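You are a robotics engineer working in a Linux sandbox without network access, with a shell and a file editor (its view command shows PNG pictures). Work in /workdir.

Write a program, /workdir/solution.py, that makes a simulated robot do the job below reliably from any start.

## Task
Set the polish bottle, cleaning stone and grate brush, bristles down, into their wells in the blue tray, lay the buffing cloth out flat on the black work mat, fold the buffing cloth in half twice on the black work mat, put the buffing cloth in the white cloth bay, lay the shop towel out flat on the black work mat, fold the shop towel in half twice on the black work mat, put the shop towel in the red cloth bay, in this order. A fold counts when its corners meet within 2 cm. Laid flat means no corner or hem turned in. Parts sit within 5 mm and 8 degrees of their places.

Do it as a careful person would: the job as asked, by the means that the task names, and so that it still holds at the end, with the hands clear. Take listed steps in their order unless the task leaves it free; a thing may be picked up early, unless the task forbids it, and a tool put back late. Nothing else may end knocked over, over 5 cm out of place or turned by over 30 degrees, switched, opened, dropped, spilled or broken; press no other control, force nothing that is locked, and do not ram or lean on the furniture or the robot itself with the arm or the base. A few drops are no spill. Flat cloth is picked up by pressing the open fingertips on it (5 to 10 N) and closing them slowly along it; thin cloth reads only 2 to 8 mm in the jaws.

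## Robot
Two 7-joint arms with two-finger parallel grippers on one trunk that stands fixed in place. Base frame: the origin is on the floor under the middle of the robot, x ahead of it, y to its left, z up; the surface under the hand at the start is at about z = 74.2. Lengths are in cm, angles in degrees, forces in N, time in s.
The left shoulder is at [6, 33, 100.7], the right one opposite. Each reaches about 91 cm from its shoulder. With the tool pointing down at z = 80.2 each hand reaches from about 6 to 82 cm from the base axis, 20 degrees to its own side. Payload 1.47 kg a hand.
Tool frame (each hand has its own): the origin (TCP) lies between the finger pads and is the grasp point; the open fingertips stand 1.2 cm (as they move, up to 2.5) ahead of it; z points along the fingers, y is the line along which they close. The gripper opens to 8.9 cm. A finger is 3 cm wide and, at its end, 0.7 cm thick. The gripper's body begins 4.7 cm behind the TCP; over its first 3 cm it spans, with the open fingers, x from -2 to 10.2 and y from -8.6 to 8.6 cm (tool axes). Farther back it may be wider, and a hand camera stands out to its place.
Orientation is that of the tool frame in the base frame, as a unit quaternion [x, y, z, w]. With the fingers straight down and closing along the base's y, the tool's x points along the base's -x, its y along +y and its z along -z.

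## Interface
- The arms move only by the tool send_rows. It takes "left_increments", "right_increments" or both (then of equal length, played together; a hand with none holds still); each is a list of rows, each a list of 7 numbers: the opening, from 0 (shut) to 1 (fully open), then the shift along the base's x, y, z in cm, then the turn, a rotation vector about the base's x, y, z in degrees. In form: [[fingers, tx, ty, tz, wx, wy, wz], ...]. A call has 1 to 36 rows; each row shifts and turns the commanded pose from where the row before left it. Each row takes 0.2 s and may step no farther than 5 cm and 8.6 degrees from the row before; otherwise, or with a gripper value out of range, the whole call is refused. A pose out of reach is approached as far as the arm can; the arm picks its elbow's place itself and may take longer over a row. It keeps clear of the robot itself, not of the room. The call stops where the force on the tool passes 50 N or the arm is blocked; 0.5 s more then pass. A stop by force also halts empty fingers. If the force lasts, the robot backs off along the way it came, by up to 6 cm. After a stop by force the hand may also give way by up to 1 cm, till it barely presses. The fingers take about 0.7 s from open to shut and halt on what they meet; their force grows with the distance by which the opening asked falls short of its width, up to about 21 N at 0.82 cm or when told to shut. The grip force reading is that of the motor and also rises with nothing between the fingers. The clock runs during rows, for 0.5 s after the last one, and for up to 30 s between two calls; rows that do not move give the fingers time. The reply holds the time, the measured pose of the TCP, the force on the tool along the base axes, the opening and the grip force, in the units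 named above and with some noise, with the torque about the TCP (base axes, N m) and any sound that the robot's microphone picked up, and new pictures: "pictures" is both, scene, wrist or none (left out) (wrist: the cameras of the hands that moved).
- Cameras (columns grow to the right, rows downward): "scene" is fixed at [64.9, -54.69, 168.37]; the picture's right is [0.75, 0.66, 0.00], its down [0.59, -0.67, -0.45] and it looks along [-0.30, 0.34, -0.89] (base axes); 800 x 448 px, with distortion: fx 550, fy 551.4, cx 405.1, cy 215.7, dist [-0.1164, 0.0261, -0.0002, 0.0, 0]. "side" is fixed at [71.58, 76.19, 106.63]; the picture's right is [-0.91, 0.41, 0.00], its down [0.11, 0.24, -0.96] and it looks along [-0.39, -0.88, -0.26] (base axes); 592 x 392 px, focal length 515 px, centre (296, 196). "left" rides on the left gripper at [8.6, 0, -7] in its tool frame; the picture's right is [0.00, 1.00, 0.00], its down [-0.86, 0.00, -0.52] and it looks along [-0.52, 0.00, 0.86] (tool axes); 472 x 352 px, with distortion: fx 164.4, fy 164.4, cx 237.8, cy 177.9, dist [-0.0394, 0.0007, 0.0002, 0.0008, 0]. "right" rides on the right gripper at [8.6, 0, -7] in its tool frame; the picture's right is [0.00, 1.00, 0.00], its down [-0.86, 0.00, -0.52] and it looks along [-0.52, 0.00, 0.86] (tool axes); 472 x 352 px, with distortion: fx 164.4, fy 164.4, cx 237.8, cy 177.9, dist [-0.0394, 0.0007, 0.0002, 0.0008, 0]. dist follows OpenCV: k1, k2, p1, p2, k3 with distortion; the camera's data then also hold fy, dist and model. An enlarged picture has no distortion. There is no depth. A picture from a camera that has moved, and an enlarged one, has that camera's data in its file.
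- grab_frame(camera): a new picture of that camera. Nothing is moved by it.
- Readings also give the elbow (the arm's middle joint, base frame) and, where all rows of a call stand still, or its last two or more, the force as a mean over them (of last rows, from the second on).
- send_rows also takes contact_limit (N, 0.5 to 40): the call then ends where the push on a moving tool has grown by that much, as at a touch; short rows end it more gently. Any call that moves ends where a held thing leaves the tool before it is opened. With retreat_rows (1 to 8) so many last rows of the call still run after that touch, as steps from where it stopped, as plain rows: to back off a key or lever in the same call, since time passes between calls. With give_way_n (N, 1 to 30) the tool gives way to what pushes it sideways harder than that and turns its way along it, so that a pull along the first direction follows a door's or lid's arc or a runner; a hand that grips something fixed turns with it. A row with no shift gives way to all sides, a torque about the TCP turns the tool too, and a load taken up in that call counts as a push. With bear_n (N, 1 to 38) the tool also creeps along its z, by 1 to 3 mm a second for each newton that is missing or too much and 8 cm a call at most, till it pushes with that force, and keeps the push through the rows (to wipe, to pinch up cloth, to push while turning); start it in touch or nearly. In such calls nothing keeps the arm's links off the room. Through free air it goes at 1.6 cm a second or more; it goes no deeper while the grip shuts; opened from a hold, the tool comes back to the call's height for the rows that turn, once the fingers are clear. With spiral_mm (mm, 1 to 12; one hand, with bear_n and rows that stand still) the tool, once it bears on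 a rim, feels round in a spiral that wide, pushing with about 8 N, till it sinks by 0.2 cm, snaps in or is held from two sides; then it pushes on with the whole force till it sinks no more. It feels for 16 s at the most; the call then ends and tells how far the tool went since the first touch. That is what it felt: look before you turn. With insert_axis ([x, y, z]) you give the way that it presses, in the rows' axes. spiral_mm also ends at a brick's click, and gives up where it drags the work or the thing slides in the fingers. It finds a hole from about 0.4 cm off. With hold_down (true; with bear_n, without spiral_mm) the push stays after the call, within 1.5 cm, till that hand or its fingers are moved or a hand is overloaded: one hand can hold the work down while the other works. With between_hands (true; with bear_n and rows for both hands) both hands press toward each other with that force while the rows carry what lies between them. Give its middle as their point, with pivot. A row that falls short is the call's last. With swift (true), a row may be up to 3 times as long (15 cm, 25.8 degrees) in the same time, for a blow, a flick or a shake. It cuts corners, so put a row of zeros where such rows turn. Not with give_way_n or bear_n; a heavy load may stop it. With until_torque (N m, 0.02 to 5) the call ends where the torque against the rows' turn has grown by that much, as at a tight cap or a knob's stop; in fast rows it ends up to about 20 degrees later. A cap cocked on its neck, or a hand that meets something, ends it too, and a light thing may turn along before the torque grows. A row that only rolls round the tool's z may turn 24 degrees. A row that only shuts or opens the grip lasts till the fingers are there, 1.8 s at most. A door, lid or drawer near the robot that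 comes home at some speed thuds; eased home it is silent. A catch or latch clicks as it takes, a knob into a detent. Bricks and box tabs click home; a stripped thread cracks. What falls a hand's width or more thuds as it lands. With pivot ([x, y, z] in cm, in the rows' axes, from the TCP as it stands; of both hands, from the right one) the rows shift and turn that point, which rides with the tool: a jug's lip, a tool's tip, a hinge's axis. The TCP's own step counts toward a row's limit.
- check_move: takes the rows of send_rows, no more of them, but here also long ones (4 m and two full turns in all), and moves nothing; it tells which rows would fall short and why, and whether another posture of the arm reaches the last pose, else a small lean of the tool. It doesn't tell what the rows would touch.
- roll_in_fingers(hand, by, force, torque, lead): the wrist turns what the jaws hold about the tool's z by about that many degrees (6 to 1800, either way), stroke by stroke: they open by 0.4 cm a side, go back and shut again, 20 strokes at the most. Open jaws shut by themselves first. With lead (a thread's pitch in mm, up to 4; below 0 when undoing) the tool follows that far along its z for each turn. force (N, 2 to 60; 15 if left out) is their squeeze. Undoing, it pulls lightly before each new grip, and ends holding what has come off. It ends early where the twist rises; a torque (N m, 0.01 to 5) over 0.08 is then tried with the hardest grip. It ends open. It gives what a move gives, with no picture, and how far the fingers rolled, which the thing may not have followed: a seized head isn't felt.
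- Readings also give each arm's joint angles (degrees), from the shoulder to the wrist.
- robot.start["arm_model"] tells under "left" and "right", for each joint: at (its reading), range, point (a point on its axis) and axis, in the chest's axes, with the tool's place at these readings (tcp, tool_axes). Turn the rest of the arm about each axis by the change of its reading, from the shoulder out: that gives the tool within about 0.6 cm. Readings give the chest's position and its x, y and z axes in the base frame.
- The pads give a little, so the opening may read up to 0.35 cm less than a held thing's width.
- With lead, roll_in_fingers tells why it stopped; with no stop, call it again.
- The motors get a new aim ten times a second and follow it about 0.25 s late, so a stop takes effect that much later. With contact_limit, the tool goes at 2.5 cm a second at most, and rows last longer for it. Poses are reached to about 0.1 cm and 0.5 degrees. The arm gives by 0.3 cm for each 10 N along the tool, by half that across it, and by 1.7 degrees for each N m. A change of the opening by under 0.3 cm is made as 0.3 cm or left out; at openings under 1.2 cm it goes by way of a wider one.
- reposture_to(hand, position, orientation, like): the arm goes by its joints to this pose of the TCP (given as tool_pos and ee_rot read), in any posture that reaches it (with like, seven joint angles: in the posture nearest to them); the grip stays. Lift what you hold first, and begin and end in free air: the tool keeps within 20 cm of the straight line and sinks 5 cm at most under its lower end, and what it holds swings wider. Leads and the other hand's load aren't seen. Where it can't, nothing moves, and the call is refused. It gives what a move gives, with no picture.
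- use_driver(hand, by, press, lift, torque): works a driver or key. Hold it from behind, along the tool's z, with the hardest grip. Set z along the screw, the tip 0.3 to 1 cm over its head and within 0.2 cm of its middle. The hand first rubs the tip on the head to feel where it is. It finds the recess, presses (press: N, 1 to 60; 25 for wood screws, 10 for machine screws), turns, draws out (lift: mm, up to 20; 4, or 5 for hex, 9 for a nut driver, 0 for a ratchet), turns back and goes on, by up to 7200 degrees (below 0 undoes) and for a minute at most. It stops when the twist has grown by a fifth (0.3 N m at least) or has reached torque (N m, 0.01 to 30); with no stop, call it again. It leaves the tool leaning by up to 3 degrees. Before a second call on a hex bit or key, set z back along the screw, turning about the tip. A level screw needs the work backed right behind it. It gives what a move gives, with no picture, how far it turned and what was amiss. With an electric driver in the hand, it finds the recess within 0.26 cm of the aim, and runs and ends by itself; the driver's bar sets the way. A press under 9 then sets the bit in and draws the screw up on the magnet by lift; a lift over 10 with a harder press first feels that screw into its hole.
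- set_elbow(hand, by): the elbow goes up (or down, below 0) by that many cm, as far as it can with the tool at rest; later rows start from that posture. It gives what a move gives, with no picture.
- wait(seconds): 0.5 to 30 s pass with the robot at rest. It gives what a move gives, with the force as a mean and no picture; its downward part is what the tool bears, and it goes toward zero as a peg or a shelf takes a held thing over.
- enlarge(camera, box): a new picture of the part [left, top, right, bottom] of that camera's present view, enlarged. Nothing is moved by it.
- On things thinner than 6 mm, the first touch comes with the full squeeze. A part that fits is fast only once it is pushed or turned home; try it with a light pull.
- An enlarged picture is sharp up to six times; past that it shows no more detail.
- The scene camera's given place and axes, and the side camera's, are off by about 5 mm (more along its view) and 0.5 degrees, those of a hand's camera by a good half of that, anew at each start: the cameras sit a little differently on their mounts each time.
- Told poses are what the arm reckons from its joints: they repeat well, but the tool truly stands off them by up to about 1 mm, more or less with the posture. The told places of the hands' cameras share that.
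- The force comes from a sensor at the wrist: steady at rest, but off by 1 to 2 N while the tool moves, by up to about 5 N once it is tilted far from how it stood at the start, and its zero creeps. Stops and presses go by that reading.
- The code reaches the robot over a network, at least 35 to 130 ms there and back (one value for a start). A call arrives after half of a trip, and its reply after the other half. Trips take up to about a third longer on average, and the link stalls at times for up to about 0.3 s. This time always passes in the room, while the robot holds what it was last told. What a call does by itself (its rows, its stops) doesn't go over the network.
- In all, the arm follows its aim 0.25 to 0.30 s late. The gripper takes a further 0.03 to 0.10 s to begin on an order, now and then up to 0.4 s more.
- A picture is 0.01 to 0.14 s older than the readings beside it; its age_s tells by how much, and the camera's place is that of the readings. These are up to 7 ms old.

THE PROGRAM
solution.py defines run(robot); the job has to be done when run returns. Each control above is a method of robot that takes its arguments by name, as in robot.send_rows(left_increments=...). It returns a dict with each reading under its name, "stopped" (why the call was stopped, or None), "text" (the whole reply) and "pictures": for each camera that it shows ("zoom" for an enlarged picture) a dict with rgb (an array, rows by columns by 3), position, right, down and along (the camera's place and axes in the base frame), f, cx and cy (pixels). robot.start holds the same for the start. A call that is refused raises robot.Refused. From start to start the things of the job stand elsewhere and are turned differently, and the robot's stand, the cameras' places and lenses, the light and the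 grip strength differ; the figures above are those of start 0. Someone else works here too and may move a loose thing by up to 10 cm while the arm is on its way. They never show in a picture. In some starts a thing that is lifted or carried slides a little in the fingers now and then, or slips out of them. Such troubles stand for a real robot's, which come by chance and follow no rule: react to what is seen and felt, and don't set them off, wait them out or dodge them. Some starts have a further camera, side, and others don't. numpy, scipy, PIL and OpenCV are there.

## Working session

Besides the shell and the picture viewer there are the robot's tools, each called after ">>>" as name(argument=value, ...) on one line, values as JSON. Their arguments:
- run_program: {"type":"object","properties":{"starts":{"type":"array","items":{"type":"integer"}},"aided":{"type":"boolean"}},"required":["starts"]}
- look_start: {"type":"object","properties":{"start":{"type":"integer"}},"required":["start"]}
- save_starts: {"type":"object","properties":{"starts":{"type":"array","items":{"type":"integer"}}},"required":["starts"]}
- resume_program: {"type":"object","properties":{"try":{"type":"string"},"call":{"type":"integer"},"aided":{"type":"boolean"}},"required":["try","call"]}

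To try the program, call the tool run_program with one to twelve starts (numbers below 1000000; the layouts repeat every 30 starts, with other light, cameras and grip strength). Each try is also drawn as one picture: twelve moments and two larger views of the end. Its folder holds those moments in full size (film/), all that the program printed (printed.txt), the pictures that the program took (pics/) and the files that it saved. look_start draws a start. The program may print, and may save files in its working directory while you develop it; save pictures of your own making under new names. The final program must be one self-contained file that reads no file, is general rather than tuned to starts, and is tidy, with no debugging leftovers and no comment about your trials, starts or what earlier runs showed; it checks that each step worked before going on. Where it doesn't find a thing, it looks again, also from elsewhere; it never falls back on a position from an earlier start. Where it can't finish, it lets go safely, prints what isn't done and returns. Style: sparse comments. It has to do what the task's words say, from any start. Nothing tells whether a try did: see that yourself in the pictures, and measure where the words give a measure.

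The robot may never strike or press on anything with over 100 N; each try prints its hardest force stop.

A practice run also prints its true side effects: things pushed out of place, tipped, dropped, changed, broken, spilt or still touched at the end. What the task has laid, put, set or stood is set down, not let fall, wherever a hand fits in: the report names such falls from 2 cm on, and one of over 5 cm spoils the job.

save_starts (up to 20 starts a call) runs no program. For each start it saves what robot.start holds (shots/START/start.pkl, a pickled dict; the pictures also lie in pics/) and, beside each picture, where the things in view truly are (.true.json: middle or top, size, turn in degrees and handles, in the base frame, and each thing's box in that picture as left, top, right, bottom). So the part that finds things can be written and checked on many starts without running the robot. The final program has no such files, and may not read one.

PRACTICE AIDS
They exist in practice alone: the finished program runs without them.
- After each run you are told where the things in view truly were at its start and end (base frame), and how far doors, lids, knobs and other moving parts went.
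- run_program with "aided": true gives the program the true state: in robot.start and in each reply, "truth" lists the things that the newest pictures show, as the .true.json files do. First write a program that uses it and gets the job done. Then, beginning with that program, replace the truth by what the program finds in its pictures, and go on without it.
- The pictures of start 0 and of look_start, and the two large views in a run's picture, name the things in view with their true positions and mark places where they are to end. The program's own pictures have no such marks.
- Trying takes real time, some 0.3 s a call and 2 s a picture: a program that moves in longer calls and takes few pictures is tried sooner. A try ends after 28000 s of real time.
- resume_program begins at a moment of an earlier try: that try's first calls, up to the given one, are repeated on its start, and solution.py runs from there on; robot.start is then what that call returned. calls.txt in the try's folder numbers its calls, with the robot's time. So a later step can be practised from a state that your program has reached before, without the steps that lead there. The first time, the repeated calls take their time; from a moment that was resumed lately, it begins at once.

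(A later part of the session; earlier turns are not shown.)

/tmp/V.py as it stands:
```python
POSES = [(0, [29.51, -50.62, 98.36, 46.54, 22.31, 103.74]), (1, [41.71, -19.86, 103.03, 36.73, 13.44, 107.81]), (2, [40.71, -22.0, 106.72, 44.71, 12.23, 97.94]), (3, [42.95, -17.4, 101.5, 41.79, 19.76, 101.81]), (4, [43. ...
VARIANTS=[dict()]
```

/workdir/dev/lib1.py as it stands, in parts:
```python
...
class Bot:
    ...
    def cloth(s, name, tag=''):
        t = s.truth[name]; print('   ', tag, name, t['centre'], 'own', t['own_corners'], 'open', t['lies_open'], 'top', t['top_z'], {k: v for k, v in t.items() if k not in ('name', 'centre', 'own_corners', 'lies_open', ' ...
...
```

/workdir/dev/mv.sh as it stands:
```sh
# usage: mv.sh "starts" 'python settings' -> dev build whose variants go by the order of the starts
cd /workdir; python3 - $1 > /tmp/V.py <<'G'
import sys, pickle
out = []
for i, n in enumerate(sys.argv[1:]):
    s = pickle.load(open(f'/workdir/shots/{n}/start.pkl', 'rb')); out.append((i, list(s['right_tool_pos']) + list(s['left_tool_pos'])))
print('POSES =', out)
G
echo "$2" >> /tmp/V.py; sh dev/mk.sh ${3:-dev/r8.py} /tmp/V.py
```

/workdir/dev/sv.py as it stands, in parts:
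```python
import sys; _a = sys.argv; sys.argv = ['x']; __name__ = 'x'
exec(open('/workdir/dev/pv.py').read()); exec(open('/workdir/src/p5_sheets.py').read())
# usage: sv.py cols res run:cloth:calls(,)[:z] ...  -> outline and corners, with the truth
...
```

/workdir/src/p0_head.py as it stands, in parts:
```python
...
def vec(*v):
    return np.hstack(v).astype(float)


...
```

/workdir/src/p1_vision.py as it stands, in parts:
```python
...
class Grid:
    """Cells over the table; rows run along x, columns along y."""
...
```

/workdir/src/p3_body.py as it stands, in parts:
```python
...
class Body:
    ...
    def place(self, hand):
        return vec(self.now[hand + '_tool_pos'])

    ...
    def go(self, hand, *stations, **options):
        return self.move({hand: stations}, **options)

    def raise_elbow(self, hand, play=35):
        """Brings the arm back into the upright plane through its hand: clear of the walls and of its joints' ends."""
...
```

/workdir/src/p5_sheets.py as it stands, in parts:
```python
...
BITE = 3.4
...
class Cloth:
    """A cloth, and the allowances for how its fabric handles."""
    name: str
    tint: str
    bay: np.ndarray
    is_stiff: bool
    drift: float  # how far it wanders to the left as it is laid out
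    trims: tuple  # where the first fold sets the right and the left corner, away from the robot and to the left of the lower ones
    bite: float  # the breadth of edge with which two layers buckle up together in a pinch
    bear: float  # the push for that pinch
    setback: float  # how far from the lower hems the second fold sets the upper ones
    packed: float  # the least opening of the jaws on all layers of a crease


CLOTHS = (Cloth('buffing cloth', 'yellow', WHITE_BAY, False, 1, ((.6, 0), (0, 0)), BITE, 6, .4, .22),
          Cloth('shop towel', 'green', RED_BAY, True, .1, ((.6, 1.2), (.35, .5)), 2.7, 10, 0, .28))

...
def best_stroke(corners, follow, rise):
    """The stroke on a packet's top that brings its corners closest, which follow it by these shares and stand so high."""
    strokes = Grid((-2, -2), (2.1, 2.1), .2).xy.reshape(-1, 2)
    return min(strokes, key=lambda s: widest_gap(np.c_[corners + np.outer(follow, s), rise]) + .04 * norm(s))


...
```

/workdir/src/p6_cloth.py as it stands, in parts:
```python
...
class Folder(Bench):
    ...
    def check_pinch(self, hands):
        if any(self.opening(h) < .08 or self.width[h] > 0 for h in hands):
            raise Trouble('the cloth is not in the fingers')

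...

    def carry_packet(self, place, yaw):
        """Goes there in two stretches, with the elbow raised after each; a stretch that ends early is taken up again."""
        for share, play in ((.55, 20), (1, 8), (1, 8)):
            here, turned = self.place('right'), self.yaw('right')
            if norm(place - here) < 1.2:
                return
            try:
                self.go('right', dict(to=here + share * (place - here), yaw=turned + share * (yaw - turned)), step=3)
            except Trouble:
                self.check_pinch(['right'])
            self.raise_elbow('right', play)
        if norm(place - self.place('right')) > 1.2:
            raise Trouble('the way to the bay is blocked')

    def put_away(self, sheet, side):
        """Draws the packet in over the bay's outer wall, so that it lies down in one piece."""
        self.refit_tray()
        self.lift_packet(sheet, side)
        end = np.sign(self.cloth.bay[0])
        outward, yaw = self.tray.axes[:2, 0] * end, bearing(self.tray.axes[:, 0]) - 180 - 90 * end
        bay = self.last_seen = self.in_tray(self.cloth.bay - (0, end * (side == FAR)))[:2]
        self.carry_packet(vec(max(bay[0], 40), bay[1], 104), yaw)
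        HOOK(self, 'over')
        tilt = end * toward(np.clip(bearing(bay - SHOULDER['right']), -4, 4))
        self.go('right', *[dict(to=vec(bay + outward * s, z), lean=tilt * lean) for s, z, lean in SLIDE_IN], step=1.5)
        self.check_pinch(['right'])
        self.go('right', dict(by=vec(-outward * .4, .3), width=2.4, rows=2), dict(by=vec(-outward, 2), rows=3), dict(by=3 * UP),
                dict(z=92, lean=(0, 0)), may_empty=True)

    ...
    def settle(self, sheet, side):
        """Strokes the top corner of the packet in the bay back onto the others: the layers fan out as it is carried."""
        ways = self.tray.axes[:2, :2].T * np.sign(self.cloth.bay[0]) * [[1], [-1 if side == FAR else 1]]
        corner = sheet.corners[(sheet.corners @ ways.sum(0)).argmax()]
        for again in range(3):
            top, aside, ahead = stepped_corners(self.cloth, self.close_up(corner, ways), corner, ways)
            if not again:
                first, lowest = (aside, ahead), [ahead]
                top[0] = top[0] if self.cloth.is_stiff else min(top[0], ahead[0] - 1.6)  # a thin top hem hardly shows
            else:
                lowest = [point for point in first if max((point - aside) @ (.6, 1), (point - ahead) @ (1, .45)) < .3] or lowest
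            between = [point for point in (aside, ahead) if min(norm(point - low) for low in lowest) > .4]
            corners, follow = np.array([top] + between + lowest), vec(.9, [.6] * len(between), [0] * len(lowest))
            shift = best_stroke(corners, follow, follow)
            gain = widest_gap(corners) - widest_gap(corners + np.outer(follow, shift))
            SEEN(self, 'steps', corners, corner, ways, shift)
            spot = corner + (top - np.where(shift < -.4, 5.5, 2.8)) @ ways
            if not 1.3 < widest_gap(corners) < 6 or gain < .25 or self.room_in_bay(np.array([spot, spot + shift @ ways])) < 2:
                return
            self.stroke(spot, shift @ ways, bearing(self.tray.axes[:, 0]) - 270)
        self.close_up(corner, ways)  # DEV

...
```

```bash
cd /workdir; for f in runs/117_start*/log.txt runs/120_start*/log.txt; do n=$(grep -n "yellow over" $f | head -1 | cut -d: -f1); [ -n "$n" ] && echo $f $(head -$n $f | grep "send  r" | tail -2 | sed 's/.*send  r//; s/F\[.*gf [0-9.]*//'); done | cut -c1-220; echo; cat runs/*/log.txt 2>/dev/null | grep -i "blocked" | cut -c1-220 | sort | uniq -c | sort -rn | head -20; cat dev/dbg.py | head -60 | cut -c1-260
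```

```text
runs/117_start0/log.txt [ 31.77 -0.54 103.98] ey -32 j7 -4 J[21, -14, 27, 118, 7] [ 40.05 -46.27 103.96] ey -30 j7 68 J[-25, -22, 3, 127, 1]
runs/117_start1/log.txt [ 31.39 8.89 104.06] ey -28 j7 9 J[45, 2, 14, 102, -1] [ 40.05 -36.34 104.12] ey -35 j7 89 J[6, -27, -9, 130, -5]
runs/117_start10/log.txt [ 37.66 9.41 104.02] ey -25 j7 4 J[49, 10, 5, 93, -1] [ 41.69 -36.26 104.02] ey -36 j7 92 J[15, -25, -16, 128, -7]
runs/117_start11/log.txt [ 42.56 9.14 103.98] ey -23 j7 0 J[45, 16, 5, 85, -2] [ 46.72 -36.19 103.94] ey -35 j7 90 J[16, -15, -18, 120, -5]
runs/117_start14/log.txt [ 38.07 4.89 104.02] ey -28 j7 -0 J[47, 3, 3, 101, 0] [ 41.64 -41.41 104. ] ey -36 j7 84 J[8, -23, -18, 126, -7]
runs/117_start15/log.txt [ 35.93 9.44 103.96] ey -26 j7 5 J[55, 8, 0, 96, 0] [ 40.03 -36.45 104.03] ey -38 j7 93 J[18, -28, -19, 130, -9]
runs/117_start2/log.txt [ 36.16 14.26 104.09] ey -22 j7 9 J[50, 17, 9, 83, -3] [ 39.97 -31.29 104.04] ey -37 j7 99 J[18, -28, -12, 130, -6]
runs/117_start3/log.txt [ 41.94 10.26 104.03] ey -23 j7 2 J[45, 17, 7, 83, -2] [ 46.59 -36.27 104.04] ey -35 j7 90 J[16, -15, -18, 120, -5]
runs/117_start4/log.txt [ 37.85 -0.73 103.98] ey -31 j7 -5 J[43, -5, 2, 111, 0] [ 41.43 -46.18 103.98] ey -35 j7 76 J[2, -21, -19, 124, -7]
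runs/117_start7/log.txt [ 37.93 -0.62 104.01] ey -31 j7 -5 J[42, -5, 4, 110, 0] [ 41.58 -46.13 104.06] ey -35 j7 76 J[1, -21, -18, 125, -7]
runs/117_start8/log.txt [ 35.35 -0.02 104.14] ey -31 j7 -4 J[28, -8, 19, 113, 3] [ 39.98 -46.33 103.83] ey -32 j7 70 J[-17, -22, -3, 127, -2]
runs/117_start9/log.txt [ 36.03 14.61 104. ] ey -21 j7 6 J[63, 17, -6, 83, 2] [ 39.94 -31.39 103.95] ey -41 j7 105 J[34, -30, -24, 130, -13]
runs/120_start18/log.txt [ 37.82 9.51 104.01] ey -25 j7 4 J[46, 10, 9, 92, -2] [ 41.59 -34.32 104.03] ey -39 j7 -81 J[29, -27, -25, 128, -12]
runs/120_start19/log.txt [ 30.8 4.23 104. ] ey -30 j7 4 J[30, -7, 25, 112, 3] [ 40.02 -39.31 103.98] ey -38 j7 -89 J[18, -29, -23, 130, -11]
runs/120_start20/log.txt [ 31.45 -0.65 104.03] ey -32 j7 -4 J[22, -15, 27, 118, 7] [ 40.01 -44.4 103.93] ey -37 j7 -98 J[13, -26, -25, 127, -11]
runs/120_start21/log.txt [ 38.92 9.81 104.02] ey -24 j7 4 J[44, 13, 9, 89, -2] [ 41.61 -34.27 104.05] ey -39 j7 -81 J[27, -27, -24, 128, -11]
runs/120_start22/log.txt [ 38. -0.5 104.13] ey -31 j7 -5 J[44, -4, 1, 110, 0] [ 41.64 -44.31 103.93] ey -42 j7 -90 J[34, -29, -41, 125, -19]
runs/120_start23/log.txt [ 39.04 9.45 104.04] ey -24 j7 2 J[50, 12, 2, 90, -1] [ 41.57 -34.2 104.07] ey -41 j7 -78 J[36, -28, -30, 128, -14]
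runs/120_start24/log.txt [ 36.53 9.49 103.99] ey -25 j7 5 J[53, 9, 2, 94, -1] [ 39.91 -34.27 104.04] ey -43 j7 -75 J[38, -33, -32, 130, -17]
runs/120_start25/log.txt [ 42.05 9.81 104.01] ey -23 j7 2 J[43, 17, 9, 84, -2] [ 46.62 -34.34 104.01] ey -36 j7 -87 J[22, -15, -21, 120, -6]
runs/120_start26/log.txt [ 31.33 9.48 104.02] ey -27 j7 10 J[47, 3, 13, 101, -1] [ 40.1 -34.34 104.09] ey -41 j7 -78 J[34, -32, -28, 130, -15]
runs/120_start27/log.txt [ 34.24 7.91 104.02] ey -28 j7 56 J[40, 4, 16, 101, -1] [ 40.11 -40.35 104. ] ey -41 j7 -86 J[31, -31, -34, 128, -17]
runs/120_start28/log.txt [ 37.84 -0.74 104.11] ey -31 j7 -5 J[38, -5, 7, 110, 0] [ 41.55 -44.22 103.9 ] ey -40 j7 -92 J[27, -27, -36, 125, -16]
runs/120_start29/log.txt [ 30.68 -0.69 104.04] ey -32 j7 -4 J[23, -16, 26, 119, 7] [ 39.93 -44.36 104.04] ey -37 j7 -96 J[14, -27, -26, 128, -12]

      2 PRINT polish bottle: stopped in row 12 (right hand): the arm was blocked (forearm on something outside); the commanded pose is now the measured one
      2 <run_path>.Trouble: stopped in row 6 (right hand): the arm was blocked (forearm on something outside); the commanded pose is now the measured one
      2 <run_path>.Trouble: stopped in row 21 (right hand): the arm was blocked (forearm on something outside); the commanded pose is now the measured one
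      1 PRINT buffing cloth: stopped in row 5 (right hand): the arm was blocked (forearm on something outside); the commanded pose is now the measured one
      1 PRINT buffing cloth: stopped in row 3 (right hand): the arm was blocked (forearm on something outside); the commanded pose is now the measured one
      1 PRINT buffing cloth: stopped in row 2 (right hand): the arm was blocked; the commanded pose is now the measured one
      1 PRINT buffing cloth: stopped in row 14 (right hand): the arm was blocked (forearm on something outside); the commanded pose is now the measured one
      1 PRINT buffing cloth: stopped in row 11 (right hand): the arm was blocked (forearm on something outside); the commanded pose is now the measured one
      1    #91 t198.4 send  r [ 43.79 -14.89 100.6 ] F[-0.1, 0.0, -0.1] op 8.87 gf 0.0 ey -45 j7 119 21 (right hand): the arm was blocked (forearm on something o the right forearm leant on something, up to 25 N
      1    #72 t158.3 send  r [ 42.06 -17.56 104.02] F[0.0, -0.3, -0.1] op 8.87 gf 0.1 ey -44 j7 129 12 (right hand): the arm was blocked (forearm on something o the right forearm leant on something, up to 45 N
      1    #254 t475.4 send  r [ 45.59 -11.81 100.97] F[-0.6, -0.3, -0.2] op 8.89 gf 0.0 ey -48 j7 150 6 (right hand): the arm was blocked (forearm on something ou the right forearm leant on something, up to 62 N
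      1    #209 t394.1 send  r [ 24.42 -36.76  91.75] F[0.1, 0.3, 0.3] op 0.0 gf 21.2 ey -47 j7 109 J[26, -74, -32, 168, -30] 3 (right hand): the arm was blocked (forearm on something ou the right forearm leant on something, up 
      1    #208 t392.3 send  r [ 24.58 -36.68  91.38] F[0.0, 0.0, 0.3] op 0.0 gf 20.9 ey -48 j7 112 J[28, -75, -34, 168, -33] 2 (right hand): the arm was blocked; the commanded pose is n the right forearm leant on something, up 
      1    #208 t354.4 send  r [ 38.09 -19.56 104.14] F[0.2, 0.0, 0.0] op 0.25 gf 28.1 ey -51 j7 96 J[88, -44, -47, 128, -31] 14 (right hand): the arm was blocked (forearm on something o the right forearm leant on something, up 
      1    #207 t391.2 send  r [ 24.58 -36.75  90.86] F[0.1, 0.1, 0.3] op 0.0 gf 21.6 ey -48 j7 112 J[28, -75, -35, 169, -34] 5 (right hand): the arm was blocked (forearm on something ou the right forearm leant on something, up 
      1    #197 t369.9 send  r [ 41.75 -17.66 103.99] F[-0.3, -0.1, -0.3] op 8.89 gf 0.0 ey -44 j7 130 12 (right hand): the arm was blocked (forearm on something o the right forearm leant on something, up to 28 N
      1    #159 t292.1 send  r [ 26.86 -34.47 100.73] F[-0.1, 0.4, -0.4] op 0.23 gf 24.9 ey -47 j7 111 J[37, -52, -27, 144, -18] 11 (right hand): the arm was blocked (forearm on something o the right forearm leant on something, 
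import pickle, time, traceback
np.set_printoptions(precision=2, suppress=True, linewidth=200)
_print = print
LOG = open('log.txt', 'w', buffering=1)
TRUTH = {}
CALLS = [0]
def log(*a): _print(*a, file=LOG)
SAID = []
def print(*a):
    log('PRINT', *a); SAID.append(1)
    if len(SAID) < 4: _print(*[str(x)[:110] for x in a])
    if len(SAID) > MOST[0]: raise SystemExit
MOST = [6]
def short(x):
    if isinstance(x, Pose): return f'<{x.place} {bearing(x.axes[:, 0]):.0f}>'
    if isinstance(x, (list, tuple)): return '(' + ' '.join(short(v) for v in x[:5]) + ')'
    if isinstance(x, dict): return '{' + ' '.join(f'{k}:{short(v)}' for k, v in x.items()) + '}'
    if isinstance(x, float): return f'{x:.2f}'
    if isinstance(x, np.ndarray): return str(x).replace('\n', '') if x.size < 13 else f'arr{x.shape}'
    if isinstance(x, Sheet): return f'[area {x.area:.0f} corners {x.corners.round(1).tolist()} sides {x.sides} gaps {x.gaps}]'
    if isinstance(x, Grip): return f'[{x.edge} yaw {x.yaw:.0f}]'
    if callable(x): return ''
    if hasattr(x, 'name'): return x.name
    if isinstance(x, (View, Model, Grid, Mount)) or hasattr(x, 'robot'): return ''
    return str(x)
class Spy:
    def __init__(s, robot): s._r = robot; s.start = robot.start; s.Refused = robot.Refused; s.last = robot.start; s.note(robot.start)
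    def note(s, r):
        if 'left_tool_pos' in r: s.last = r
        for t in r.get('truth') or []: TRUTH[t['name']] = t
    def __getattr__(s, name):
        def f(**k):
            CALLS[0] += 1; r = getattr(s._r, name)(**k); s.note(r)
            if name in ('send_rows', 'set_elbow', 'reposture_to'):
                hs = [h for h in HANDS if h + '_increments' in k or k.get('hand') == h]
                odd = [l[:200] for l in r['text'].split('\n') if any(w in l for w in ('out of reach', 'leant', 'sound', 'heard', 'spiral', 'felt'))]
                log(f'   #{CALLS[0]} t{r["time_s"]}', name[:4], {a: b for a, b in k.items() if 'incr' not in a} or '', *[f'{h[0]} {vec(r[h + "_tool_pos"])} F{r[h + "_ft_force"]} op {r[h + "_opening"]} gf {r[h + "_gripper_force"]} ey {r[h + "_elbow"][1]:.0f} j7
            elif name == 'check_move': log(f'   #{CALLS[0]} check', r['text'][:200].replace('\n', ' '))
            elif name in ('grab_frame', 'enlarge'):
                p = list(r['pictures'].values())[0]; cam = k['camera']
                pickle.dump(dict(p, truth=r.get('truth'), hand=cam, offset=BENCH[0].mounts[cam].offset if cam in HANDS else None, white=BENCH[0].mounts[cam].white if cam in HANDS else None, pose={a: b for a, b in s.last.items() if a not in ('pictures', 'truth'
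                log(f'   #{CALLS[0]} {"look" if name == "grab_frame" else "zoom"} {cam}')
                for t in r.get('truth') or []:
                    if 'own_corners' in t and t['name'] == WATCH[0]:
                        c = np.array(t['own_corners']); D = lambda *p: vec([np.linalg.norm(c[i] - c[j]) for i, j in p]).round(1)
                        line = f"      true {str(c.round(1).tolist()).replace(' ', '')} d {D((0, 1), (1, 2), (2, 3), (3, 0), (0, 2), (1, 3))} open {t['lies_open']} top {t['top_z']}"
                        if line != getattr(s, 'line', 0): log(line)
                        s.line = line
                    elif t['name'] == WATCH[0]: log('      true', t['centre'], 'yaw', t['yaw'], 'tilt', t['tilt'])
            return r
        return f
BENCH = [None]; WATCH = [None]
def traced(owner, name):
    g = getattr(owner, name) if owner else globals()[name]
    def f(*a, **k):
        if owner:
            BENCH[0] = a[0]
            for x in a[1:2]:
                if hasattr(x, 'name'): WATCH[0] = x.name
            log(name, short(a[1:]))
```

```bash
cd /workdir; python3 - <<'E'
f = 'src/p6_cloth.py'; s = open(f).read()
def sub(a, b):
    global s
    assert s.count(a) == 1, a
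    s = s.replace(a, b)
a = s.index("    def carry_packet("); b = s.index("    def put_away(")
s = s[:a] + '''    def carry_packet(self, place, yaw):
        """Keeps well ahead of the shoulder, or the elbow would swing out; if stopped with the packet still held, it goes on."""
        station = dict(to=vec(max(place[0], 46), place[1], 104), yaw=yaw)
        try:
            self.go('right', station, step=3)
        except Trouble:
            self.check_pinch(['right'])
            self.raise_elbow('right', 8)
            self.go('right', station, step=3)
        self.raise_elbow('right', 8)

''' + s[b:]
sub("self.carry_packet(vec(max(bay[0], 40), bay[1], 104), yaw)", "self.carry_packet(bay, yaw)")
sub("""            if not again:
                first, lowest = (aside, ahead), [ahead]
""", """            top[1] -= .25 * (not self.cloth.is_stiff)  # an upturned edge seems to reach farther
            if not again:
                first, lowest = (aside, ahead), [ahead]
""")
sub("""            corners, follow = np.array([top] + between + lowest), vec(.9, [.6] * len(between), [0] * len(lowest))
            shift = best_stroke(corners, follow, follow)
""", """            corners = np.array([top] + between + lowest)
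            follow, rise = np.repeat(self.cloth.tiers + ((0, 0),), (1, len(between), len(lowest)), 0).T
            shift = best_stroke(corners, follow, rise)
""")
open(f, 'w').write(s)
f = 'src/p5_sheets.py'; s = open(f).read()
sub("""    packed: float  # the least opening of the jaws on all layers of a crease
""", """    packed: float  # the least opening of the jaws on all layers of a crease
    tiers: tuple  # how far a packet's top corner and its middle ones follow a stroke in the bay, and how high they stand
""")
sub("((.6, 0), (0, 0)), BITE, 6, .4, .22)", "((.6, 0), (-.4, 0)), BITE, 6, .4, .22, ((.8, 1.5), (.2, .8)))")
sub("2.7, 10, 0, .28)", "2.7, 10, 0, .28, ((.9, .6), (.65, .3)))")
sub("Grid((-2, -2), (2.1, 2.1), .2)", "Grid((-2, -2), (2.5, 2.3), .2)")
open(f, 'w').write(s)
E
sed -n 1,60p dev/mock.py | cut -c1-200; sh dev/mv.sh "0 1 2 3 4 5 6 7 8 9 12 13" "VARIANTS=[dict()]"; timeout 500 python3 dev/mock.py 2>&1 | tail -15
```

```text
"""Runs the cloth steps against a kinematic stand-in, to catch coding errors."""
import os, sys, pickle, copy
os.makedirs('/tmp/mock', exist_ok=True); os.chdir('/tmp/mock')
exec(open('/workdir/solution.py').read())
D = '/workdir/runs/097_start13'
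def pic(n): return pickle.load(open(f'{D}/v{n:03d}.pkl', 'rb'))
class Mock:
    class Refused(Exception): pass
    def __init__(s):
        p = pic(129); s.start = s.r = dict(p['pose'], truth=p['truth']); s.n = 129; s.rows = 0
    def send_rows(s, **k):
        r = s.r = dict(s.r, stopped=None, text='')
        for h in HANDS:
            rows = k.get(h + '_increments', []); assert len(rows) <= 36
            for row in rows:
                assert 0 <= row[0] <= 1 and norm(row[1:4]) <= 5 and norm(row[4:]) <= 8.6, row
                old = Body.yaw(B, h) if False else None
                r[h + '_tool_pos'] = (vec(r[h + '_tool_pos']) + row[1:4]).tolist()
                r[h + '_ee_rot'] = (Rotation.from_rotvec(row[4:], degrees=True) * Rotation.from_quat(r[h + '_ee_rot'])).as_quat().tolist()
                j = list(r[h + '_joint angles']); j[6] += SIDE[h] * row[6]; j[2] = j[4] = 0; r[h + '_joint angles'] = j
                r[h + '_opening'] = max(row[0] * FULL_WIDTH, .3); r[h + '_gripper_force'] = 20
        return r
    def reposture_to(s, **k): return s.r
    def grab_frame(s, camera): p = pic(130 if camera == 'right' else 129); return dict(pictures={camera: p}, truth=p['truth'])
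    def enlarge(s, camera, box): return s.grab_frame(camera)
b = Folder(Spy(Mock())); BENCH[0] = b
S = eval([l for l in open(D + '/log.txt') if l.startswith('STATE')][0].split(' ', 2)[2]); b.seated = list(PARTS)
b.tray, b.mat = (Pose(S[k][0], turn(0, 0, S[k][1])) for k in ('tray', 'mat'))
for h, (o, w) in S['mounts'].items(): b.mounts[h].offset, b.mounts[h].white = vec(o), np.float32(w)
b.cloth = CLOTHS[0]; b.last_seen = b.work_spot(); sheet = b.inspect(); b.shows = lambda a: a.shape[1] * 0; _aim = b.aim; b.aim = lambda s, g, h=0: _aim(s, g, True)
b.refit_tray = lambda *a: None; raised_corners = lambda c, v, corner, ways: [corner - ways.sum(0) * 1.5, corner - ways[0]]
_sc = stepped_corners; stepped_corners = lambda *a: _sc(*a) * 0 + [(-2, -1), (-1, 0), (0, 0)]
for cloth in CLOTHS:
    b.cloth = cloth; b.see = lambda *a: sheet
    b.first_fold(sheet); _print(b.true_up(sheet, 0)); b.second_fold(sheet, cloth.bite); b.put_away(sheet, 0); b.put_away(sheet, 1)
    b.square_up(sheet)
    b.room_in_bay = lambda p: 3; _print(b.settle(sheet, FAR))
    b.iron(sheet); b.draw_out(sheet); b.draw_back(sheet, 2); b.spread(sheet, 0); b.fetch(sheet); b.withdraw(); b.back_off()
b.check_hold = lambda *a: None; b.seated = [BOTTLE]
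b.loose = {STONE: STONE.resting((47.5, -14.4), 118, 'upright'), BRUSH: BRUSH.resting((55.7, -7.4), 35, 'upright')}
_print(b.is_ready(STONE, b.loose[STONE]), b.is_ready(BRUSH, b.loose[BRUSH]))
_take = b.take; b.take = lambda *a: (_print('take', a), _take(*a))
b.rearrange('right', STONE, b.loose[STONE], 'upright')
b.loose[BRUSH] = BRUSH.resting((50.7, -12.7), 118, 'upright'); b.rearrange('right', STONE, b.loose[STONE], 'upright')
for part in PARTS:
    for lie in ('side', 'end'):
        if part is BOTTLE and lie == 'side': continue
        b.rearrange('right', part, part.resting((45, 0), 30, lie), lie)
        spot = b.free_spot(part); 
        for a in range(0, 360, 90): b.rearrange('right', part, part.resting(spot, bearing(spot - SHOULDER['right']) + a, lie), lie)
b.insert(STONE, b.loose[STONE])
_print('calls', CALLS)
True
None
Traceback (most recent call last):
  File "/workdir/dev/mock.py", line 38, in <module>
    b.iron(sheet); b.draw_out(sheet); b.draw_back(sheet, 2); b.spread(sheet, 0); b.fetch(sheet); b.withdraw(); b.back_off()
                                                                                 ~~~~~~~^^^^^^^
  File "<string>", line 1745, in f
TypeError: Folder.fetch() missing 1 required positional argument: 'need'
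```

```bash
cd /workdir; sed -i 's/b.fetch(sheet);/b.fetch(sheet, 2);/' dev/mock.py; timeout 500 python3 dev/mock.py 2>&1 | tail -5
```

```text
take ('right', array([46.  ,  0.79, 84.3 ]), -49.81302119403989, np.float64(2.9000000000000004), array([0., 0.]))
take ('right', array([46.  ,  0.79, 84.3 ]), 40.18697880596008, np.float64(2.900000000000002), array([0., 0.]))
take ('right', array([46.  ,  0.79, 84.3 ]), -229.81302119403992, np.float64(2.900000000000002), array([0., 0.]))
take ('right', array([ 47.5, -14.4,  78.4]), -242.0, np.float64(3.1))
calls [570]
```

>>> run_program(starts=[0,1,2,3,4,5,6,7,8,9,12,13], aided=true)

```text
start 0: the program ran to its end; ended at 877 s after 496 calls; force stops 0; side effects: none; picture: runs/123_start0/film.png
truly, at the start (base frame, cm): polish bottle middle [46.0, -0.5, 80.1], turned 168.0 degrees; cleaning stone middle [33.0, -6.5, 76.3], turned -17.0 degrees; grate brush middle [51.1, -21.3, 76.1], turned -60.0 degrees; buffing cloth middle [29.9, 26.3, 74.5], its own corners [[19.6, 39.8, 74.1], [20.8, 13.5, 74.1], [39.4, 12.4, 74.1], [40.0, 38.9, 74.1]], 64% lying open; black work mat top [40.6, -11.1, 74.2], turned -90.0 degrees; white cloth bay top [31.6, -45.3, 74.3], turned -90.0 degrees; shop towel middle [59.6, 26.7, 74.9], its own corners [[54.1, 40.9, 74.1], [45.8, 15.9, 74.2], [67.5, 12.9, 74.1], [72.2, 38.2, 74.1]], 61% lying open; red cloth bay top [49.6, -45.3, 74.3], turned -90.0 degrees; care kit tray middle [40.6, -42.1, 75.5], turned -90.0 degrees
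truly, at the end (base frame, cm): polish bottle middle [27.9, -32.6, 80.3], turned 164.0 degrees; cleaning stone middle [36.6, -32.5, 76.5], turned -90.0 degrees; grate brush middle [50.0, -32.6, 76.3], turned -90.0 degrees; buffing cloth middle [31.4, -44.9, 74.9], its own corners [[24.2, -38.7, 74.5], [24.6, -39.3, 75.8], [23.6, -38.8, 75.5], [25.2, -38.4, 74.7]], 27% lying open; black work mat top [40.6, -11.1, 74.2], turned -90.0 degrees; white cloth bay top [31.6, -45.3, 74.3], turned -90.0 degrees; shop towel middle [49.9, -45.9, 74.9], its own corners [[56.6, -39.0, 74.5], [56.4, -39.2, 74.9], [56.3, -39.1, 74.7], [57.6, -40.7, 75.2]], 26% lying open; red cloth bay top [49.6, -45.3, 74.3], turned -90.0 degrees; care kit tray middle [40.6, -42.1, 75.5], turned -90.0 degrees; polish carton middle [80.2, 34.1, 80.5], turned -88.0 degrees; gas valve middle [46.2, 76.1, 77.1], turned -90.0 degrees
polish bottle: the part did not sink into its well
polish bottle: the part did not sink into its well
shop towel: a layer has stayed on the mat

start 1: the program ran to its end; ended at 653 s after 375 calls; force stops 0; side effects: none; picture: runs/123_start1/film.png
truly, at the start (base frame, cm): polish bottle middle [43.7, 3.0, 80.1], turned -26.0 degrees; cleaning stone middle [37.0, -5.3, 76.3], turned 163.0 degrees; grate brush middle [52.6, -4.1, 76.1], turned 173.0 degrees; buffing cloth middle [30.0, 30.7, 74.5], its own corners [[19.8, 44.4, 74.1], [20.4, 18.2, 74.1], [39.2, 16.7, 74.1], [40.4, 42.9, 74.1]], 64% lying open; black work mat top [40.6, -1.1, 74.2], turned -90.0 degrees; white cloth bay top [31.6, -35.3, 74.3], turned -90.0 degrees; shop towel middle [53.9, 38.5, 74.8], its own corners [[45.8, 51.4, 74.1], [42.3, 25.4, 74.1], [64.4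, 26.4, 74.1], [64.1, 52.2, 74.1]], 61% lying open; red cloth bay top [49.6, -35.3, 74.3], turned -90.0 degrees; care kit tray middle [40.6, -32.1, 75.5], turned -90.0 degrees; polish carton middle [80.2, 44.1, 80.5], turned -88.0 degrees
truly, at the end (base frame, cm): polish bottle middle [28.0, -22.6, 80.3], turned -26.0 degrees; cleaning stone middle [36.6, -22.6, 76.5], turned 90.0 degrees; grate brush middle [50.1, -22.5, 76.3], turned 90.0 degrees; buffing cloth middle [31.2, -34.0, 75.0], its own corners [[24.6, -28.4, 74.5], [25.1, -27.2, 76.3], [24.8, -26.5, 75.1], [25.3, -28.4, 74.6]], 27% lying open; black work mat top [40.6, -1.1, 74.2], turned -90.0 degrees; white cloth bay top [31.7, -35.3, 74.3], turned -90.0 degrees; shop towel middle [49.7, -36.1, 75.0], its own corners [[57.7, -41.8, 74.7], [56.6, -40.7, 75.0], [56.4, -42.5, 74.9], [56.7, -42.5, 74.7]], 26% lying open; red cloth bay top [49.7, -35.3, 74.3], turned -90.0 degrees; care kit tray middle [40.7, -32.1, 75.5], turned -90.0 degrees; polish carton middle [80.2, 44.1, 80.5], turned -88.0 degrees

start 2: the program ran to its end; ended at 970 s after 505 calls; force stops 2, the hardest at 52 N; side effects: none; picture: runs/123_start2/film.png
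truly, at the start (base frame, cm): polish bottle middle [43.4, 13.4, 80.1], turned 151.0 degrees; cleaning stone middle [55.3, 2.2, 76.3], turned -63.0 degrees; grate brush middle [44.3, -4.5, 76.1], turned -144.0 degrees; buffing cloth middle [35.1, 41.8, 74.6], its own corners [[25.0, 55.5, 74.1], [25.4, 29.5, 74.1], [44.5, 28.0, 74.1], [45.3, 54.0, 74.1]], 62% lying open; black work mat top [45.6, 3.9, 74.2], turned -90.0 degrees; white cloth bay top [36.6, -30.3, 74.3], turned -90.0 degrees; shop towel middle [65.0, 41.6, 74.8], its own corners [[55.4, 53.5, 74.1], [55.0, 27.3, 74.2], [76.9, 30.8, 74.1], [73.5, 56.4, 74.1]], 61% lying open; red cloth bay top [54.6, -30.3, 74.3], turned -90.0 degrees; care kit tray middle [45.6, -27.1, 75.5], turned -90.0 degrees
truly, at the end (base frame, cm): polish bottle middle [32.9, -17.6, 80.3], turned 151.0 degrees; cleaning stone middle [41.6, -17.5, 76.5], turned -90.0 degrees; grate brush middle [55.1, -17.6, 76.3], turned -90.0 degrees; buffing cloth middle [57.0, 5.9, 74.6], its own corners [[58.1, 26.0, 74.5], [43.4, 3.9, 74.4], [60.6, -13.4, 74.4], [49.6, 11.1, 75.7]], 50% lying open; black work mat top [45.6, 3.9, 74.2], turned -90.0 degrees; white cloth bay top [36.6, -30.3, 74.3], turned -90.0 degrees; shop towel middle [65.0, 41.6, 74.8], its own corners [[55.4, 53.5, 74.1], [55.0, 27.3, 74.2], [76.9, 30.8, 74.1], [73.5, 56.4, 74.1]], 61% lying open; care kit tray middle [45.6, -27.1, 75.5], turned -90.0 degrees
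grate brush: stopped in row 1 (right hand): the held thing left the tool; the commanded pose is now the measur
buffing cloth: the cloth is not in the fingers
buffing cloth: the cloth is not where it was

start 3: the program ran to its end; ended at 672 s after 381 calls; force stops 0; side effects: none; picture: runs/123_start3/film.png
truly, at the start (base frame, cm): polish bottle middle [64.3, -3.0, 80.1], turned 178.0 degrees; cleaning stone middle [56.7, 7.2, 76.3], turned 52.0 degrees; grate brush middle [49.4, -6.0, 76.1], turned 103.0 degrees; buffing cloth middle [47.0, 32.6, 74.6], its own corners [[36.5, 46.2, 74.1], [38.3, 19.6, 74.1], [56.9, 19.1, 74.1], [56.5, 45.3, 74.1]], 62% lying open; black work mat top [55.6, -1.1, 74.2], turned -90.0 degrees; white cloth bay top [46.6, -35.3, 74.3], turned -90.0 degrees; shop towel middle [73.2, 37.6, 74.8], its own corners [[62.5, 48.4, 74.1], [64.8, 22.3, 74.1], [86.0, 28.1, 74.1], [80.1, 53.2, 74.1]], 61% lying open; red cloth bay top [64.6, -35.3, 74.3], turned -90.0 degrees; care kit tray middle [55.6, -32.1, 75.5], turned -90.0 degrees
truly, at the end (base frame, cm): polish bottle middle [42.7, -22.5, 80.3], turned 178.0 degrees; cleaning stone middle [51.4, -22.5, 76.5], turned 90.0 degrees; grate brush middle [64.9, -22.6, 76.3], turned 89.0 degrees; buffing cloth middle [46.9, -34.7, 75.1], its own corners [[38.2, -30.8, 74.5], [38.9, -31.3, 76.2], [39.1, -30.2, 75.5], [38.6, -31.7, 75.4]], 25% lying open; black work mat top [55.6, -1.1, 74.2], turned -90.0 degrees; white cloth bay top [46.5, -35.3, 74.3], turned -90.0 degrees; shop towel middle [64.4, -35.9, 75.0], its own corners [[72.5, -41.7, 74.5], [71.3, -41.2, 75.1], [71.6, -41.9, 74.8], [71.5, -42.3, 74.7]], 27% lying open; red cloth bay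 top [64.5, -35.4, 74.3], turned -90.0 degrees; care kit tray middle [55.5, -32.1, 75.5], turned -90.0 degrees

start 4: the program ran to its end; ended at 759 s after 428 calls; force stops 0; side effects: none; picture: runs/123_start4/film.png
truly, at the start (base frame, cm): polish bottle middle [56.8, -22.2, 80.1], turned -102.0 degrees; cleaning stone middle [62.2, -15.7, 76.3], turned 70.0 degrees; grate brush middle [44.0, -12.4, 76.1], turned -144.0 degrees; buffing cloth middle [40.4, 25.0, 74.6], its own corners [[29.4, 38.0, 74.1], [31.9, 11.9, 74.1], [50.7, 11.8, 74.1], [49.8, 37.8, 74.1]], 62% lying open; black work mat top [50.6, -11.1, 74.2], turned -90.0 degrees; white cloth bay top [41.6, -45.3, 74.3], turned -90.0 degrees; shop towel middle [66.2, 22.2, 74.8], its own corners [[58.3, 35.3, 74.1], [54.2, 9.5, 74.2], [76.5, 10.0, 74.1], [76.7, 35.6, 74.1]], 61% lying open; red cloth bay top [59.6, -45.3, 74.3], turned -90.0 degrees; care kit tray middle [50.6, -42.1, 75.5], turned -90.0 degrees
truly, at the end (base frame, cm): polish bottle middle [37.5, -32.4, 80.3], turned -103.0 degrees; cleaning stone middle [46.3, -32.5, 76.5], turned 89.0 degrees; grate brush middle [59.7, -32.7, 76.3], turned -91.0 degrees; buffing cloth middle [40.4, -44.5, 74.8], its own corners [[33.5, -38.4, 74.5], [33.6, -38.2, 76.0], [33.8, -37.4, 75.2], [34.7, -38.0, 74.6]], 27% lying open; black work mat top [50.6, -11.1, 74.2], turned -90.0 degrees; white cloth bay top [41.1, -45.2, 74.3], turned -91.0 degrees; shop towel middle [60.0, -46.8, 75.0], its own corners [[66.8, -52.7, 74.6], [66.7, -52.7, 75.2], [66.4, -54.3, 74.8], [66.5, -53.8, 74.7]], 27% lying open; red cloth bay top [59.1, -45.4, 74.3], turned -91.0 degrees; care kit tray middle [50.2, -42.1, 75.5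], turned -91.0 degrees

start 5: the program ran to its end; ended at 660 s after 373 calls; force stops 0; side effects: none; picture: runs/123_start5/film.png
truly, at the start (base frame, cm): polish bottle middle [43.4, 4.6, 80.1], turned 37.0 degrees; cleaning stone middle [28.2, -13.1, 76.3], turned -147.0 degrees; grate brush middle [45.6, -7.5, 76.1], turned 125.0 degrees; buffing cloth middle [30.2, 28.8, 74.6], its own corners [[19.6, 42.2, 74.1], [21.3, 15.9, 74.1], [40.1, 15.3, 74.1], [39.9, 41.4, 74.1]], 63% lying open; black work mat top [40.6, -6.1, 74.2], turned -90.0 degrees; white cloth bay top [31.6, -40.3, 74.3], turned -90.0 degrees; shop towel middle [58.7, 27.5, 74.8], its own corners [[49.0, 39.3, 74.1], [48.8, 13.2, 74.1], [70.7, 16.9, 74.1], [67.1, 42.4, 74.1]], 60% lying open; red cloth bay top [49.6, -40.3, 74.3], turned -90.0 degrees; care kit tray middle [40.6, -37.1, 75.5], turned -90.0 degrees
truly, at the end (base frame, cm): polish bottle middle [27.9, -27.6, 80.3], turned 37.0 degrees; cleaning stone middle [36.6, -27.6, 76.5], turned 90.0 degrees; grate brush middle [50.2, -27.7, 76.4], turned 90.0 degrees; buffing cloth middle [31.2, -40.8, 74.9], its own corners [[24.3, -34.2, 74.6], [24.1, -36.1, 75.7], [25.1, -33.2, 75.4], [25.1, -34.1, 74.6]], 28% lying open; black work mat top [40.6, -6.1, 74.2], turned -90.0 degrees; white cloth bay top [31.6, -40.3, 74.3], turned -90.0 degrees; shop towel middle [50.8, -40.0, 75.0], its own corners [[54.6, -31.4, 74.5], [55.3, -32.5, 75.6], [55.9, -32.5, 75.4], [55.7, -32.2, 75.4]], 27% lying open; red cloth bay top [49.6, -40.3, 74.3], turned -90.0 degrees; care kit tray middle [40.6, -37.1, 75.5], turned -90.0 degrees; polish carton middle [80.2, 39.1, 80.5], turned -88.0 degrees
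shop towel: a layer has stayed on the mat

start 6: the program ran to its end; ended at 710 s after 419 calls; force stops 0; side effects: none; picture: runs/123_start6/film.png
truly, at the start (base frame, cm): polish bottle middle [50.9, -1.6, 80.1], turned -151.0 degrees; cleaning stone middle [47.1, -19.4, 76.3], turned -10.0 degrees; grate brush middle [39.1, -3.9, 76.1], turned 59.0 degrees; buffing cloth middle [29.2, 23.2, 74.6], its own corners [[18.3, 36.4, 74.1], [20.6, 10.1, 74.1], [39.4, 9.9, 74.1], [38.6, 36.0, 74.1]], 63% lying open; black work mat top [40.6, -11.1, 74.2], turned -90.0 degrees; white cloth bay top [31.6, -45.3, 74.3], turned -90.0 degrees; shop towel middle [55.6, 21.7, 74.9], its own corners [[47.1, 34.4, 74.1], [44.2, 8.4, 74.1], [66.5, 10.0, 74.1], [65.4, 35.6, 74.1]], 61% lying open; red cloth bay top [49.6, -45.3, 74.3], turned -90.0 degrees; care kit tray middle [40.6, -42.1, 75.5], turned -90.0 degrees
truly, at the end (base frame, cm): polish bottle middle [28.0, -32.4, 80.3], turned -151.0 degrees; cleaning stone middle [36.6, -32.5, 76.5], turned -90.0 degrees; grate brush middle [50.3, -32.4, 76.3], turned 90.0 degrees; buffing cloth middle [30.7, -44.0, 74.8], its own corners [[24.0, -38.4, 74.5], [23.4, -38.7, 76.6], [23.0, -37.6, 74.5], [24.6, -38.5, 74.7]], 29% lying open; black work mat top [40.6, -11.1, 74.2], turned -90.0 degrees; white cloth bay top [31.8, -45.1, 74.3], turned -90.0 degrees; shop towel middle [49.9, -44.7, 74.9], its own corners [[56.9, -50.8, 74.5], [56.3, -51.4, 74.7], [56.4, -51.1, 74.7], [56.1, -51.4, 74.6]], 25% lying open; red cloth bay top [49.8, -45.1, 74.3], turned -90.0 degrees; care kit tray middle [40.8, -41.9, 75.5], turned -90.0 degrees; polish carton middle [80.2, 34.1, 80.5], turned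 -88.0 degrees
cleaning stone: the part did not sink into its well

start 7: the program ran to its end; ended at 569 s after 330 calls; force stops 0; side effects: none; picture: runs/123_start7/film.png
truly, at the start (base frame, cm): polish bottle middle [64.0, -5.3, 80.1], turned 24.0 degrees; cleaning stone middle [53.5, -17.0, 76.3], turned -14.0 degrees; grate brush middle [48.7, 1.5, 76.1], turned 29.0 degrees; buffing cloth middle [42.0, 22.6, 74.6], its own corners [[31.5, 36.2, 74.1], [33.3, 9.6, 74.1], [51.9, 9.1, 74.1], [51.5, 35.3, 74.1]], 62% lying open; black work mat top [50.6, -11.1, 74.2], turned -90.0 degrees; white cloth bay top [41.6, -45.3, 74.3], turned -90.0 degrees; shop towel middle [67.4, 27.7, 74.8], its own corners [[61.5, 41.7, 74.1], [54.0, 16.5, 74.2], [75.7, 14.1, 74.1], [79.5, 39.6, 74.1]], 61% lying open; red cloth bay top [59.6, -45.3, 74.3], turned -90.0 degrees; care kit tray middle [50.6, -42.1, 75.5], turned -90.0 degrees
truly, at the end (base frame, cm): polish bottle middle [37.7, -32.4, 80.3], turned 24.0 degrees; cleaning stone middle [46.3, -32.4, 76.5], turned -90.0 degrees; grate brush middle [59.9, -32.6, 76.3], turned 90.0 degrees; buffing cloth middle [41.0, -44.5, 75.1], its own corners [[34.2, -39.0, 74.5], [34.5, -39.0, 76.0], [35.0, -37.6, 75.4], [33.9, -38.7, 75.4]], 26% lying open; black work mat top [50.6, -11.1, 74.2], turned -90.0 degrees; white cloth bay top [41.4, -45.3, 74.3], turned -90.0 degrees; shop towel middle [58.8, -44.5, 75.0], its own corners [[65.6, -51.2, 74.5], [65.3, -51.0, 75.0], [65.7, -51.0, 74.6], [64.1, -51.4, 74.8]], 25% lying open; red cloth bay top [59.4, -45.4, 74.3], turned -90.0 degrees; care kit tray middle [50.4, -42.1, 75.5], turned -90.0 degrees

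start 8: the program ran to its end; ended at 596 s after 344 calls; force stops 0; side effects: none; picture: runs/123_start8/film.png
truly, at the start (base frame, cm): polish bottle middle [54.2, -4.1, 80.1], turned 105.0 degrees; cleaning stone middle [52.4, -17.3, 76.3], turned -41.0 degrees; grate brush middle [35.8, -12.0, 76.1], turned 14.0 degrees; buffing cloth middle [37.0, 22.6, 74.6], its own corners [[26.5, 36.2, 74.1], [28.3, 9.6, 74.1], [46.9, 9.1, 74.1], [46.5, 35.3, 74.1]], 62% lying open; black work mat top [45.6, -11.1, 74.2], turned -90.0 degrees; white cloth bay top [36.6, -45.3, 74.3], turned -90.0 degrees; shop towel middle [62.3, 23.3, 74.9], its own corners [[54.3, 36.2, 74.1], [50.6, 10.3, 74.2], [72.7, 11.2, 74.1], [72.6, 36.9, 74.1]], 61% lying open; red cloth bay top [54.6, -45.3, 74.3], turned -90.0 degrees; care kit tray middle [45.6, -42.1, 75.5], turned -90.0 degrees
truly, at the end (base frame, cm): polish bottle middle [32.7, -32.6, 80.3], turned 105.0 degrees; cleaning stone middle [41.4, -32.6, 76.5], turned -90.0 degrees; grate brush middle [54.9, -32.7, 76.3], turned 89.0 degrees; buffing cloth middle [36.4, -44.1, 74.9], its own corners [[29.2, -38.4, 74.5], [29.9, -38.5, 76.1], [30.0, -36.7, 75.4], [30.2, -37.5, 74.6]], 28% lying open; black work mat top [45.6, -11.1, 74.2], turned -90.0 degrees; white cloth bay top [36.5, -45.3, 74.3], turned -90.0 degrees; shop towel middle [54.9, -45.8, 74.9], its own corners [[61.9, -51.2, 74.5], [61.3, -52.3, 75.0], [61.5, -53.2, 74.5], [61.2, -52.6, 74.5]], 29% lying open; red cloth bay top [54.5, -45.4, 74.3], turned -90.0 degrees; care kit tray middle [45.5, -42.2, 75.5], turned -90.0 degrees; gas valve middle [44.0, 76.1, 77.1], turned -90.0 degrees; gas valve middle [51.2, 76.1,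 77.1], turned -90.0 degrees

start 9: the program ran to its end; ended at 665 s after 389 calls; force stops 0; side effects: none; picture: runs/123_start9/film.png
truly, at the start (base frame, cm): polish bottle middle [46.0, 8.9, 80.1], turned 34.0 degrees; cleaning stone middle [59.8, 9.8, 76.3], turned 100.0 degrees; grate brush middle [42.6, -1.7, 76.1], turned 109.0 degrees; buffing cloth middle [35.0, 39.1, 74.6], its own corners [[24.5, 52.5, 74.1], [26.0, 26.3, 74.1], [44.7, 25.4, 74.1], [44.8, 51.5, 74.1]], 62% lying open; black work mat top [45.6, 3.9, 74.2], turned -90.0 degrees; white cloth bay top [36.6, -30.3, 74.3], turned -90.0 degrees; shop towel middle [61.6, 38.3, 74.8], its own corners [[51.3, 49.6, 74.1], [52.5, 23.3, 74.2], [74.0, 28.2, 74.1], [69.1, 53.6, 74.1]], 60% lying open; red cloth bay top [54.6, -30.3, 74.3], turned -90.0 degrees; care kit tray middle [45.6, -27.1, 75.5], turned -90.0 degrees
truly, at the end (base frame, cm): polish bottle middle [32.8, -17.3, 80.3], turned 33.0 degrees; cleaning stone middle [41.5, -17.5, 76.5], turned 90.0 degrees; grate brush middle [55.0, -17.6, 76.3], turned 90.0 degrees; buffing cloth middle [36.7, -30.0, 75.0], its own corners [[29.1, -24.3, 74.7], [30.7, -24.6, 76.5], [30.8, -22.4, 75.3], [29.8, -24.8, 75.4]], 28% lying open; black work mat top [45.6, 3.9, 74.2], turned -90.0 degrees; white cloth bay top [36.4, -30.3, 74.3], turned -90.0 degrees; shop towel middle [53.9, -29.5, 75.0], its own corners [[60.8, -34.8, 74.5], [60.6, -37.1, 74.7], [60.4, -37.2, 74.5], [59.1, -35.4, 74.7]], 27% lying open; red cloth bay top [54.4, -30.4, 74.3], turned -90.0 degrees; care kit tray middle [45.4, -27.1, 75.5], turned -90.0 degrees

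start 12: the program ran to its end; ended at 706 s after 399 calls; force stops 0; side effects: none; picture: runs/123_start12/film.png
truly, at the start (base frame, cm): polish bottle middle [45.2, -6.3, 80.1], turned -30.0 degrees; cleaning stone middle [57.0, -1.9, 76.3], turned -51.0 degrees; grate brush middle [59.2, 6.2, 76.1], turned 80.0 degrees; buffing cloth middle [39.5, 36.3, 74.6], its own corners [[28.9, 49.6, 74.1], [30.6, 23.6, 74.1], [49.4, 22.7, 74.1], [49.2, 48.9, 74.1]], 62% lying open; black work mat top [50.6, -1.1, 74.2], turned -90.0 degrees; white cloth bay top [41.6, -35.3, 74.3], turned -90.0 degrees; shop towel middle [65.6, 35.2, 74.8], its own corners [[55.1, 46.2, 74.1], [56.8, 20.1, 74.2], [78.2, 25.4, 74.1], [72.8, 50.6, 74.1]], 60% lying open; red cloth bay top [59.6, -35.3, 74.3], turned -90.0 degrees; care kit tray middle [50.6, -32.1, 75.5], turned -90.0 degrees
truly, at the end (base frame, cm): polish bottle middle [37.8, -22.5, 80.3], turned -30.0 degrees; cleaning stone middle [46.5, -22.6, 76.5], turned -90.0 degrees; grate brush middle [60.1, -22.5, 76.3], turned 90.0 degrees; buffing cloth middle [41.3, -35.1, 74.9], its own corners [[33.8, -29.1, 74.5], [34.0, -29.8, 75.9], [34.4, -28.8, 75.6], [34.9, -28.8, 74.7]], 27% lying open; black work mat top [50.6, -1.1, 74.2], turned -90.0 degrees; white cloth bay top [41.5, -35.3, 74.3], turned -90.0 degrees; shop towel middle [60.4, -34.6, 74.9], its own corners [[67.2, -41.1, 74.5], [67.5, -40.8, 74.8], [67.5, -41.1, 74.6], [66.3, -41.1, 74.7]], 26% lying open; red cloth bay top [59.5, -35.4, 74.3], turned -90.0 degrees; care kit tray middle [50.5, -32.2, 75.5], turned -90.0 degrees

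start 13: the program ran to its end; ended at 615 s after 347 calls; force stops 0; side effects: none; picture: runs/123_start13/film.png
truly, at the start (base frame, cm): polish bottle middle [55.4, -18.4, 80.1], turned -158.0 degrees; cleaning stone middle [53.7, -7.3, 76.3], turned 176.0 degrees; grate brush middle [38.1, -16.9, 76.1], turned 15.0 degrees; buffing cloth middle [39.8, 24.3, 74.6], its own corners [[29.1, 37.5, 74.1], [30.9, 11.4, 74.1], [49.6, 10.7, 74.1], [49.6, 36.8, 74.1]], 62% lying open; black work mat top [50.6, -11.1, 74.2], turned -90.0 degrees; white cloth bay top [41.6, -45.3, 74.3], turned -90.0 degrees; shop towel middle [65.2, 25.6, 74.8], its own corners [[56.7, 38.3, 74.1], [54.0, 12.2, 74.1], [76.0, 13.8, 74.1], [75.0, 39.5, 74.1]], 61% lying open; red cloth bay top [59.6, -45.3, 74.3], turned -90.0 degrees; care kit tray middle [50.6, -42.1, 75.5], turned -90.0 degrees
truly, at the end (base frame, cm): polish bottle middle [37.9, -32.5, 80.3], turned -158.0 degrees; cleaning stone middle [46.6, -32.6, 76.5], turned 90.0 degrees; grate brush middle [60.1, -32.6, 76.3], turned -90.0 degrees; buffing cloth middle [41.7, -44.8, 74.9], its own corners [[34.0, -39.0, 74.5], [35.3, -38.7, 75.7], [34.7, -38.3, 75.3], [35.1, -38.7, 74.6]], 26% lying open; black work mat top [50.6, -11.1, 74.2], turned -90.0 degrees; white cloth bay top [41.5, -45.3, 74.3], turned -90.0 degrees; shop towel middle [60.1, -45.8, 75.0], its own corners [[67.5, -51.1, 74.5], [67.5, -51.0, 75.1], [67.6, -51.3, 74.6], [66.5, -52.2, 74.8]], 26% lying open; red cloth bay top [59.5, -45.4, 74.3], turned -90.0 degrees; care kit tray middle [50.5, -42.2, 75.5], turned -90.0 degrees
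```

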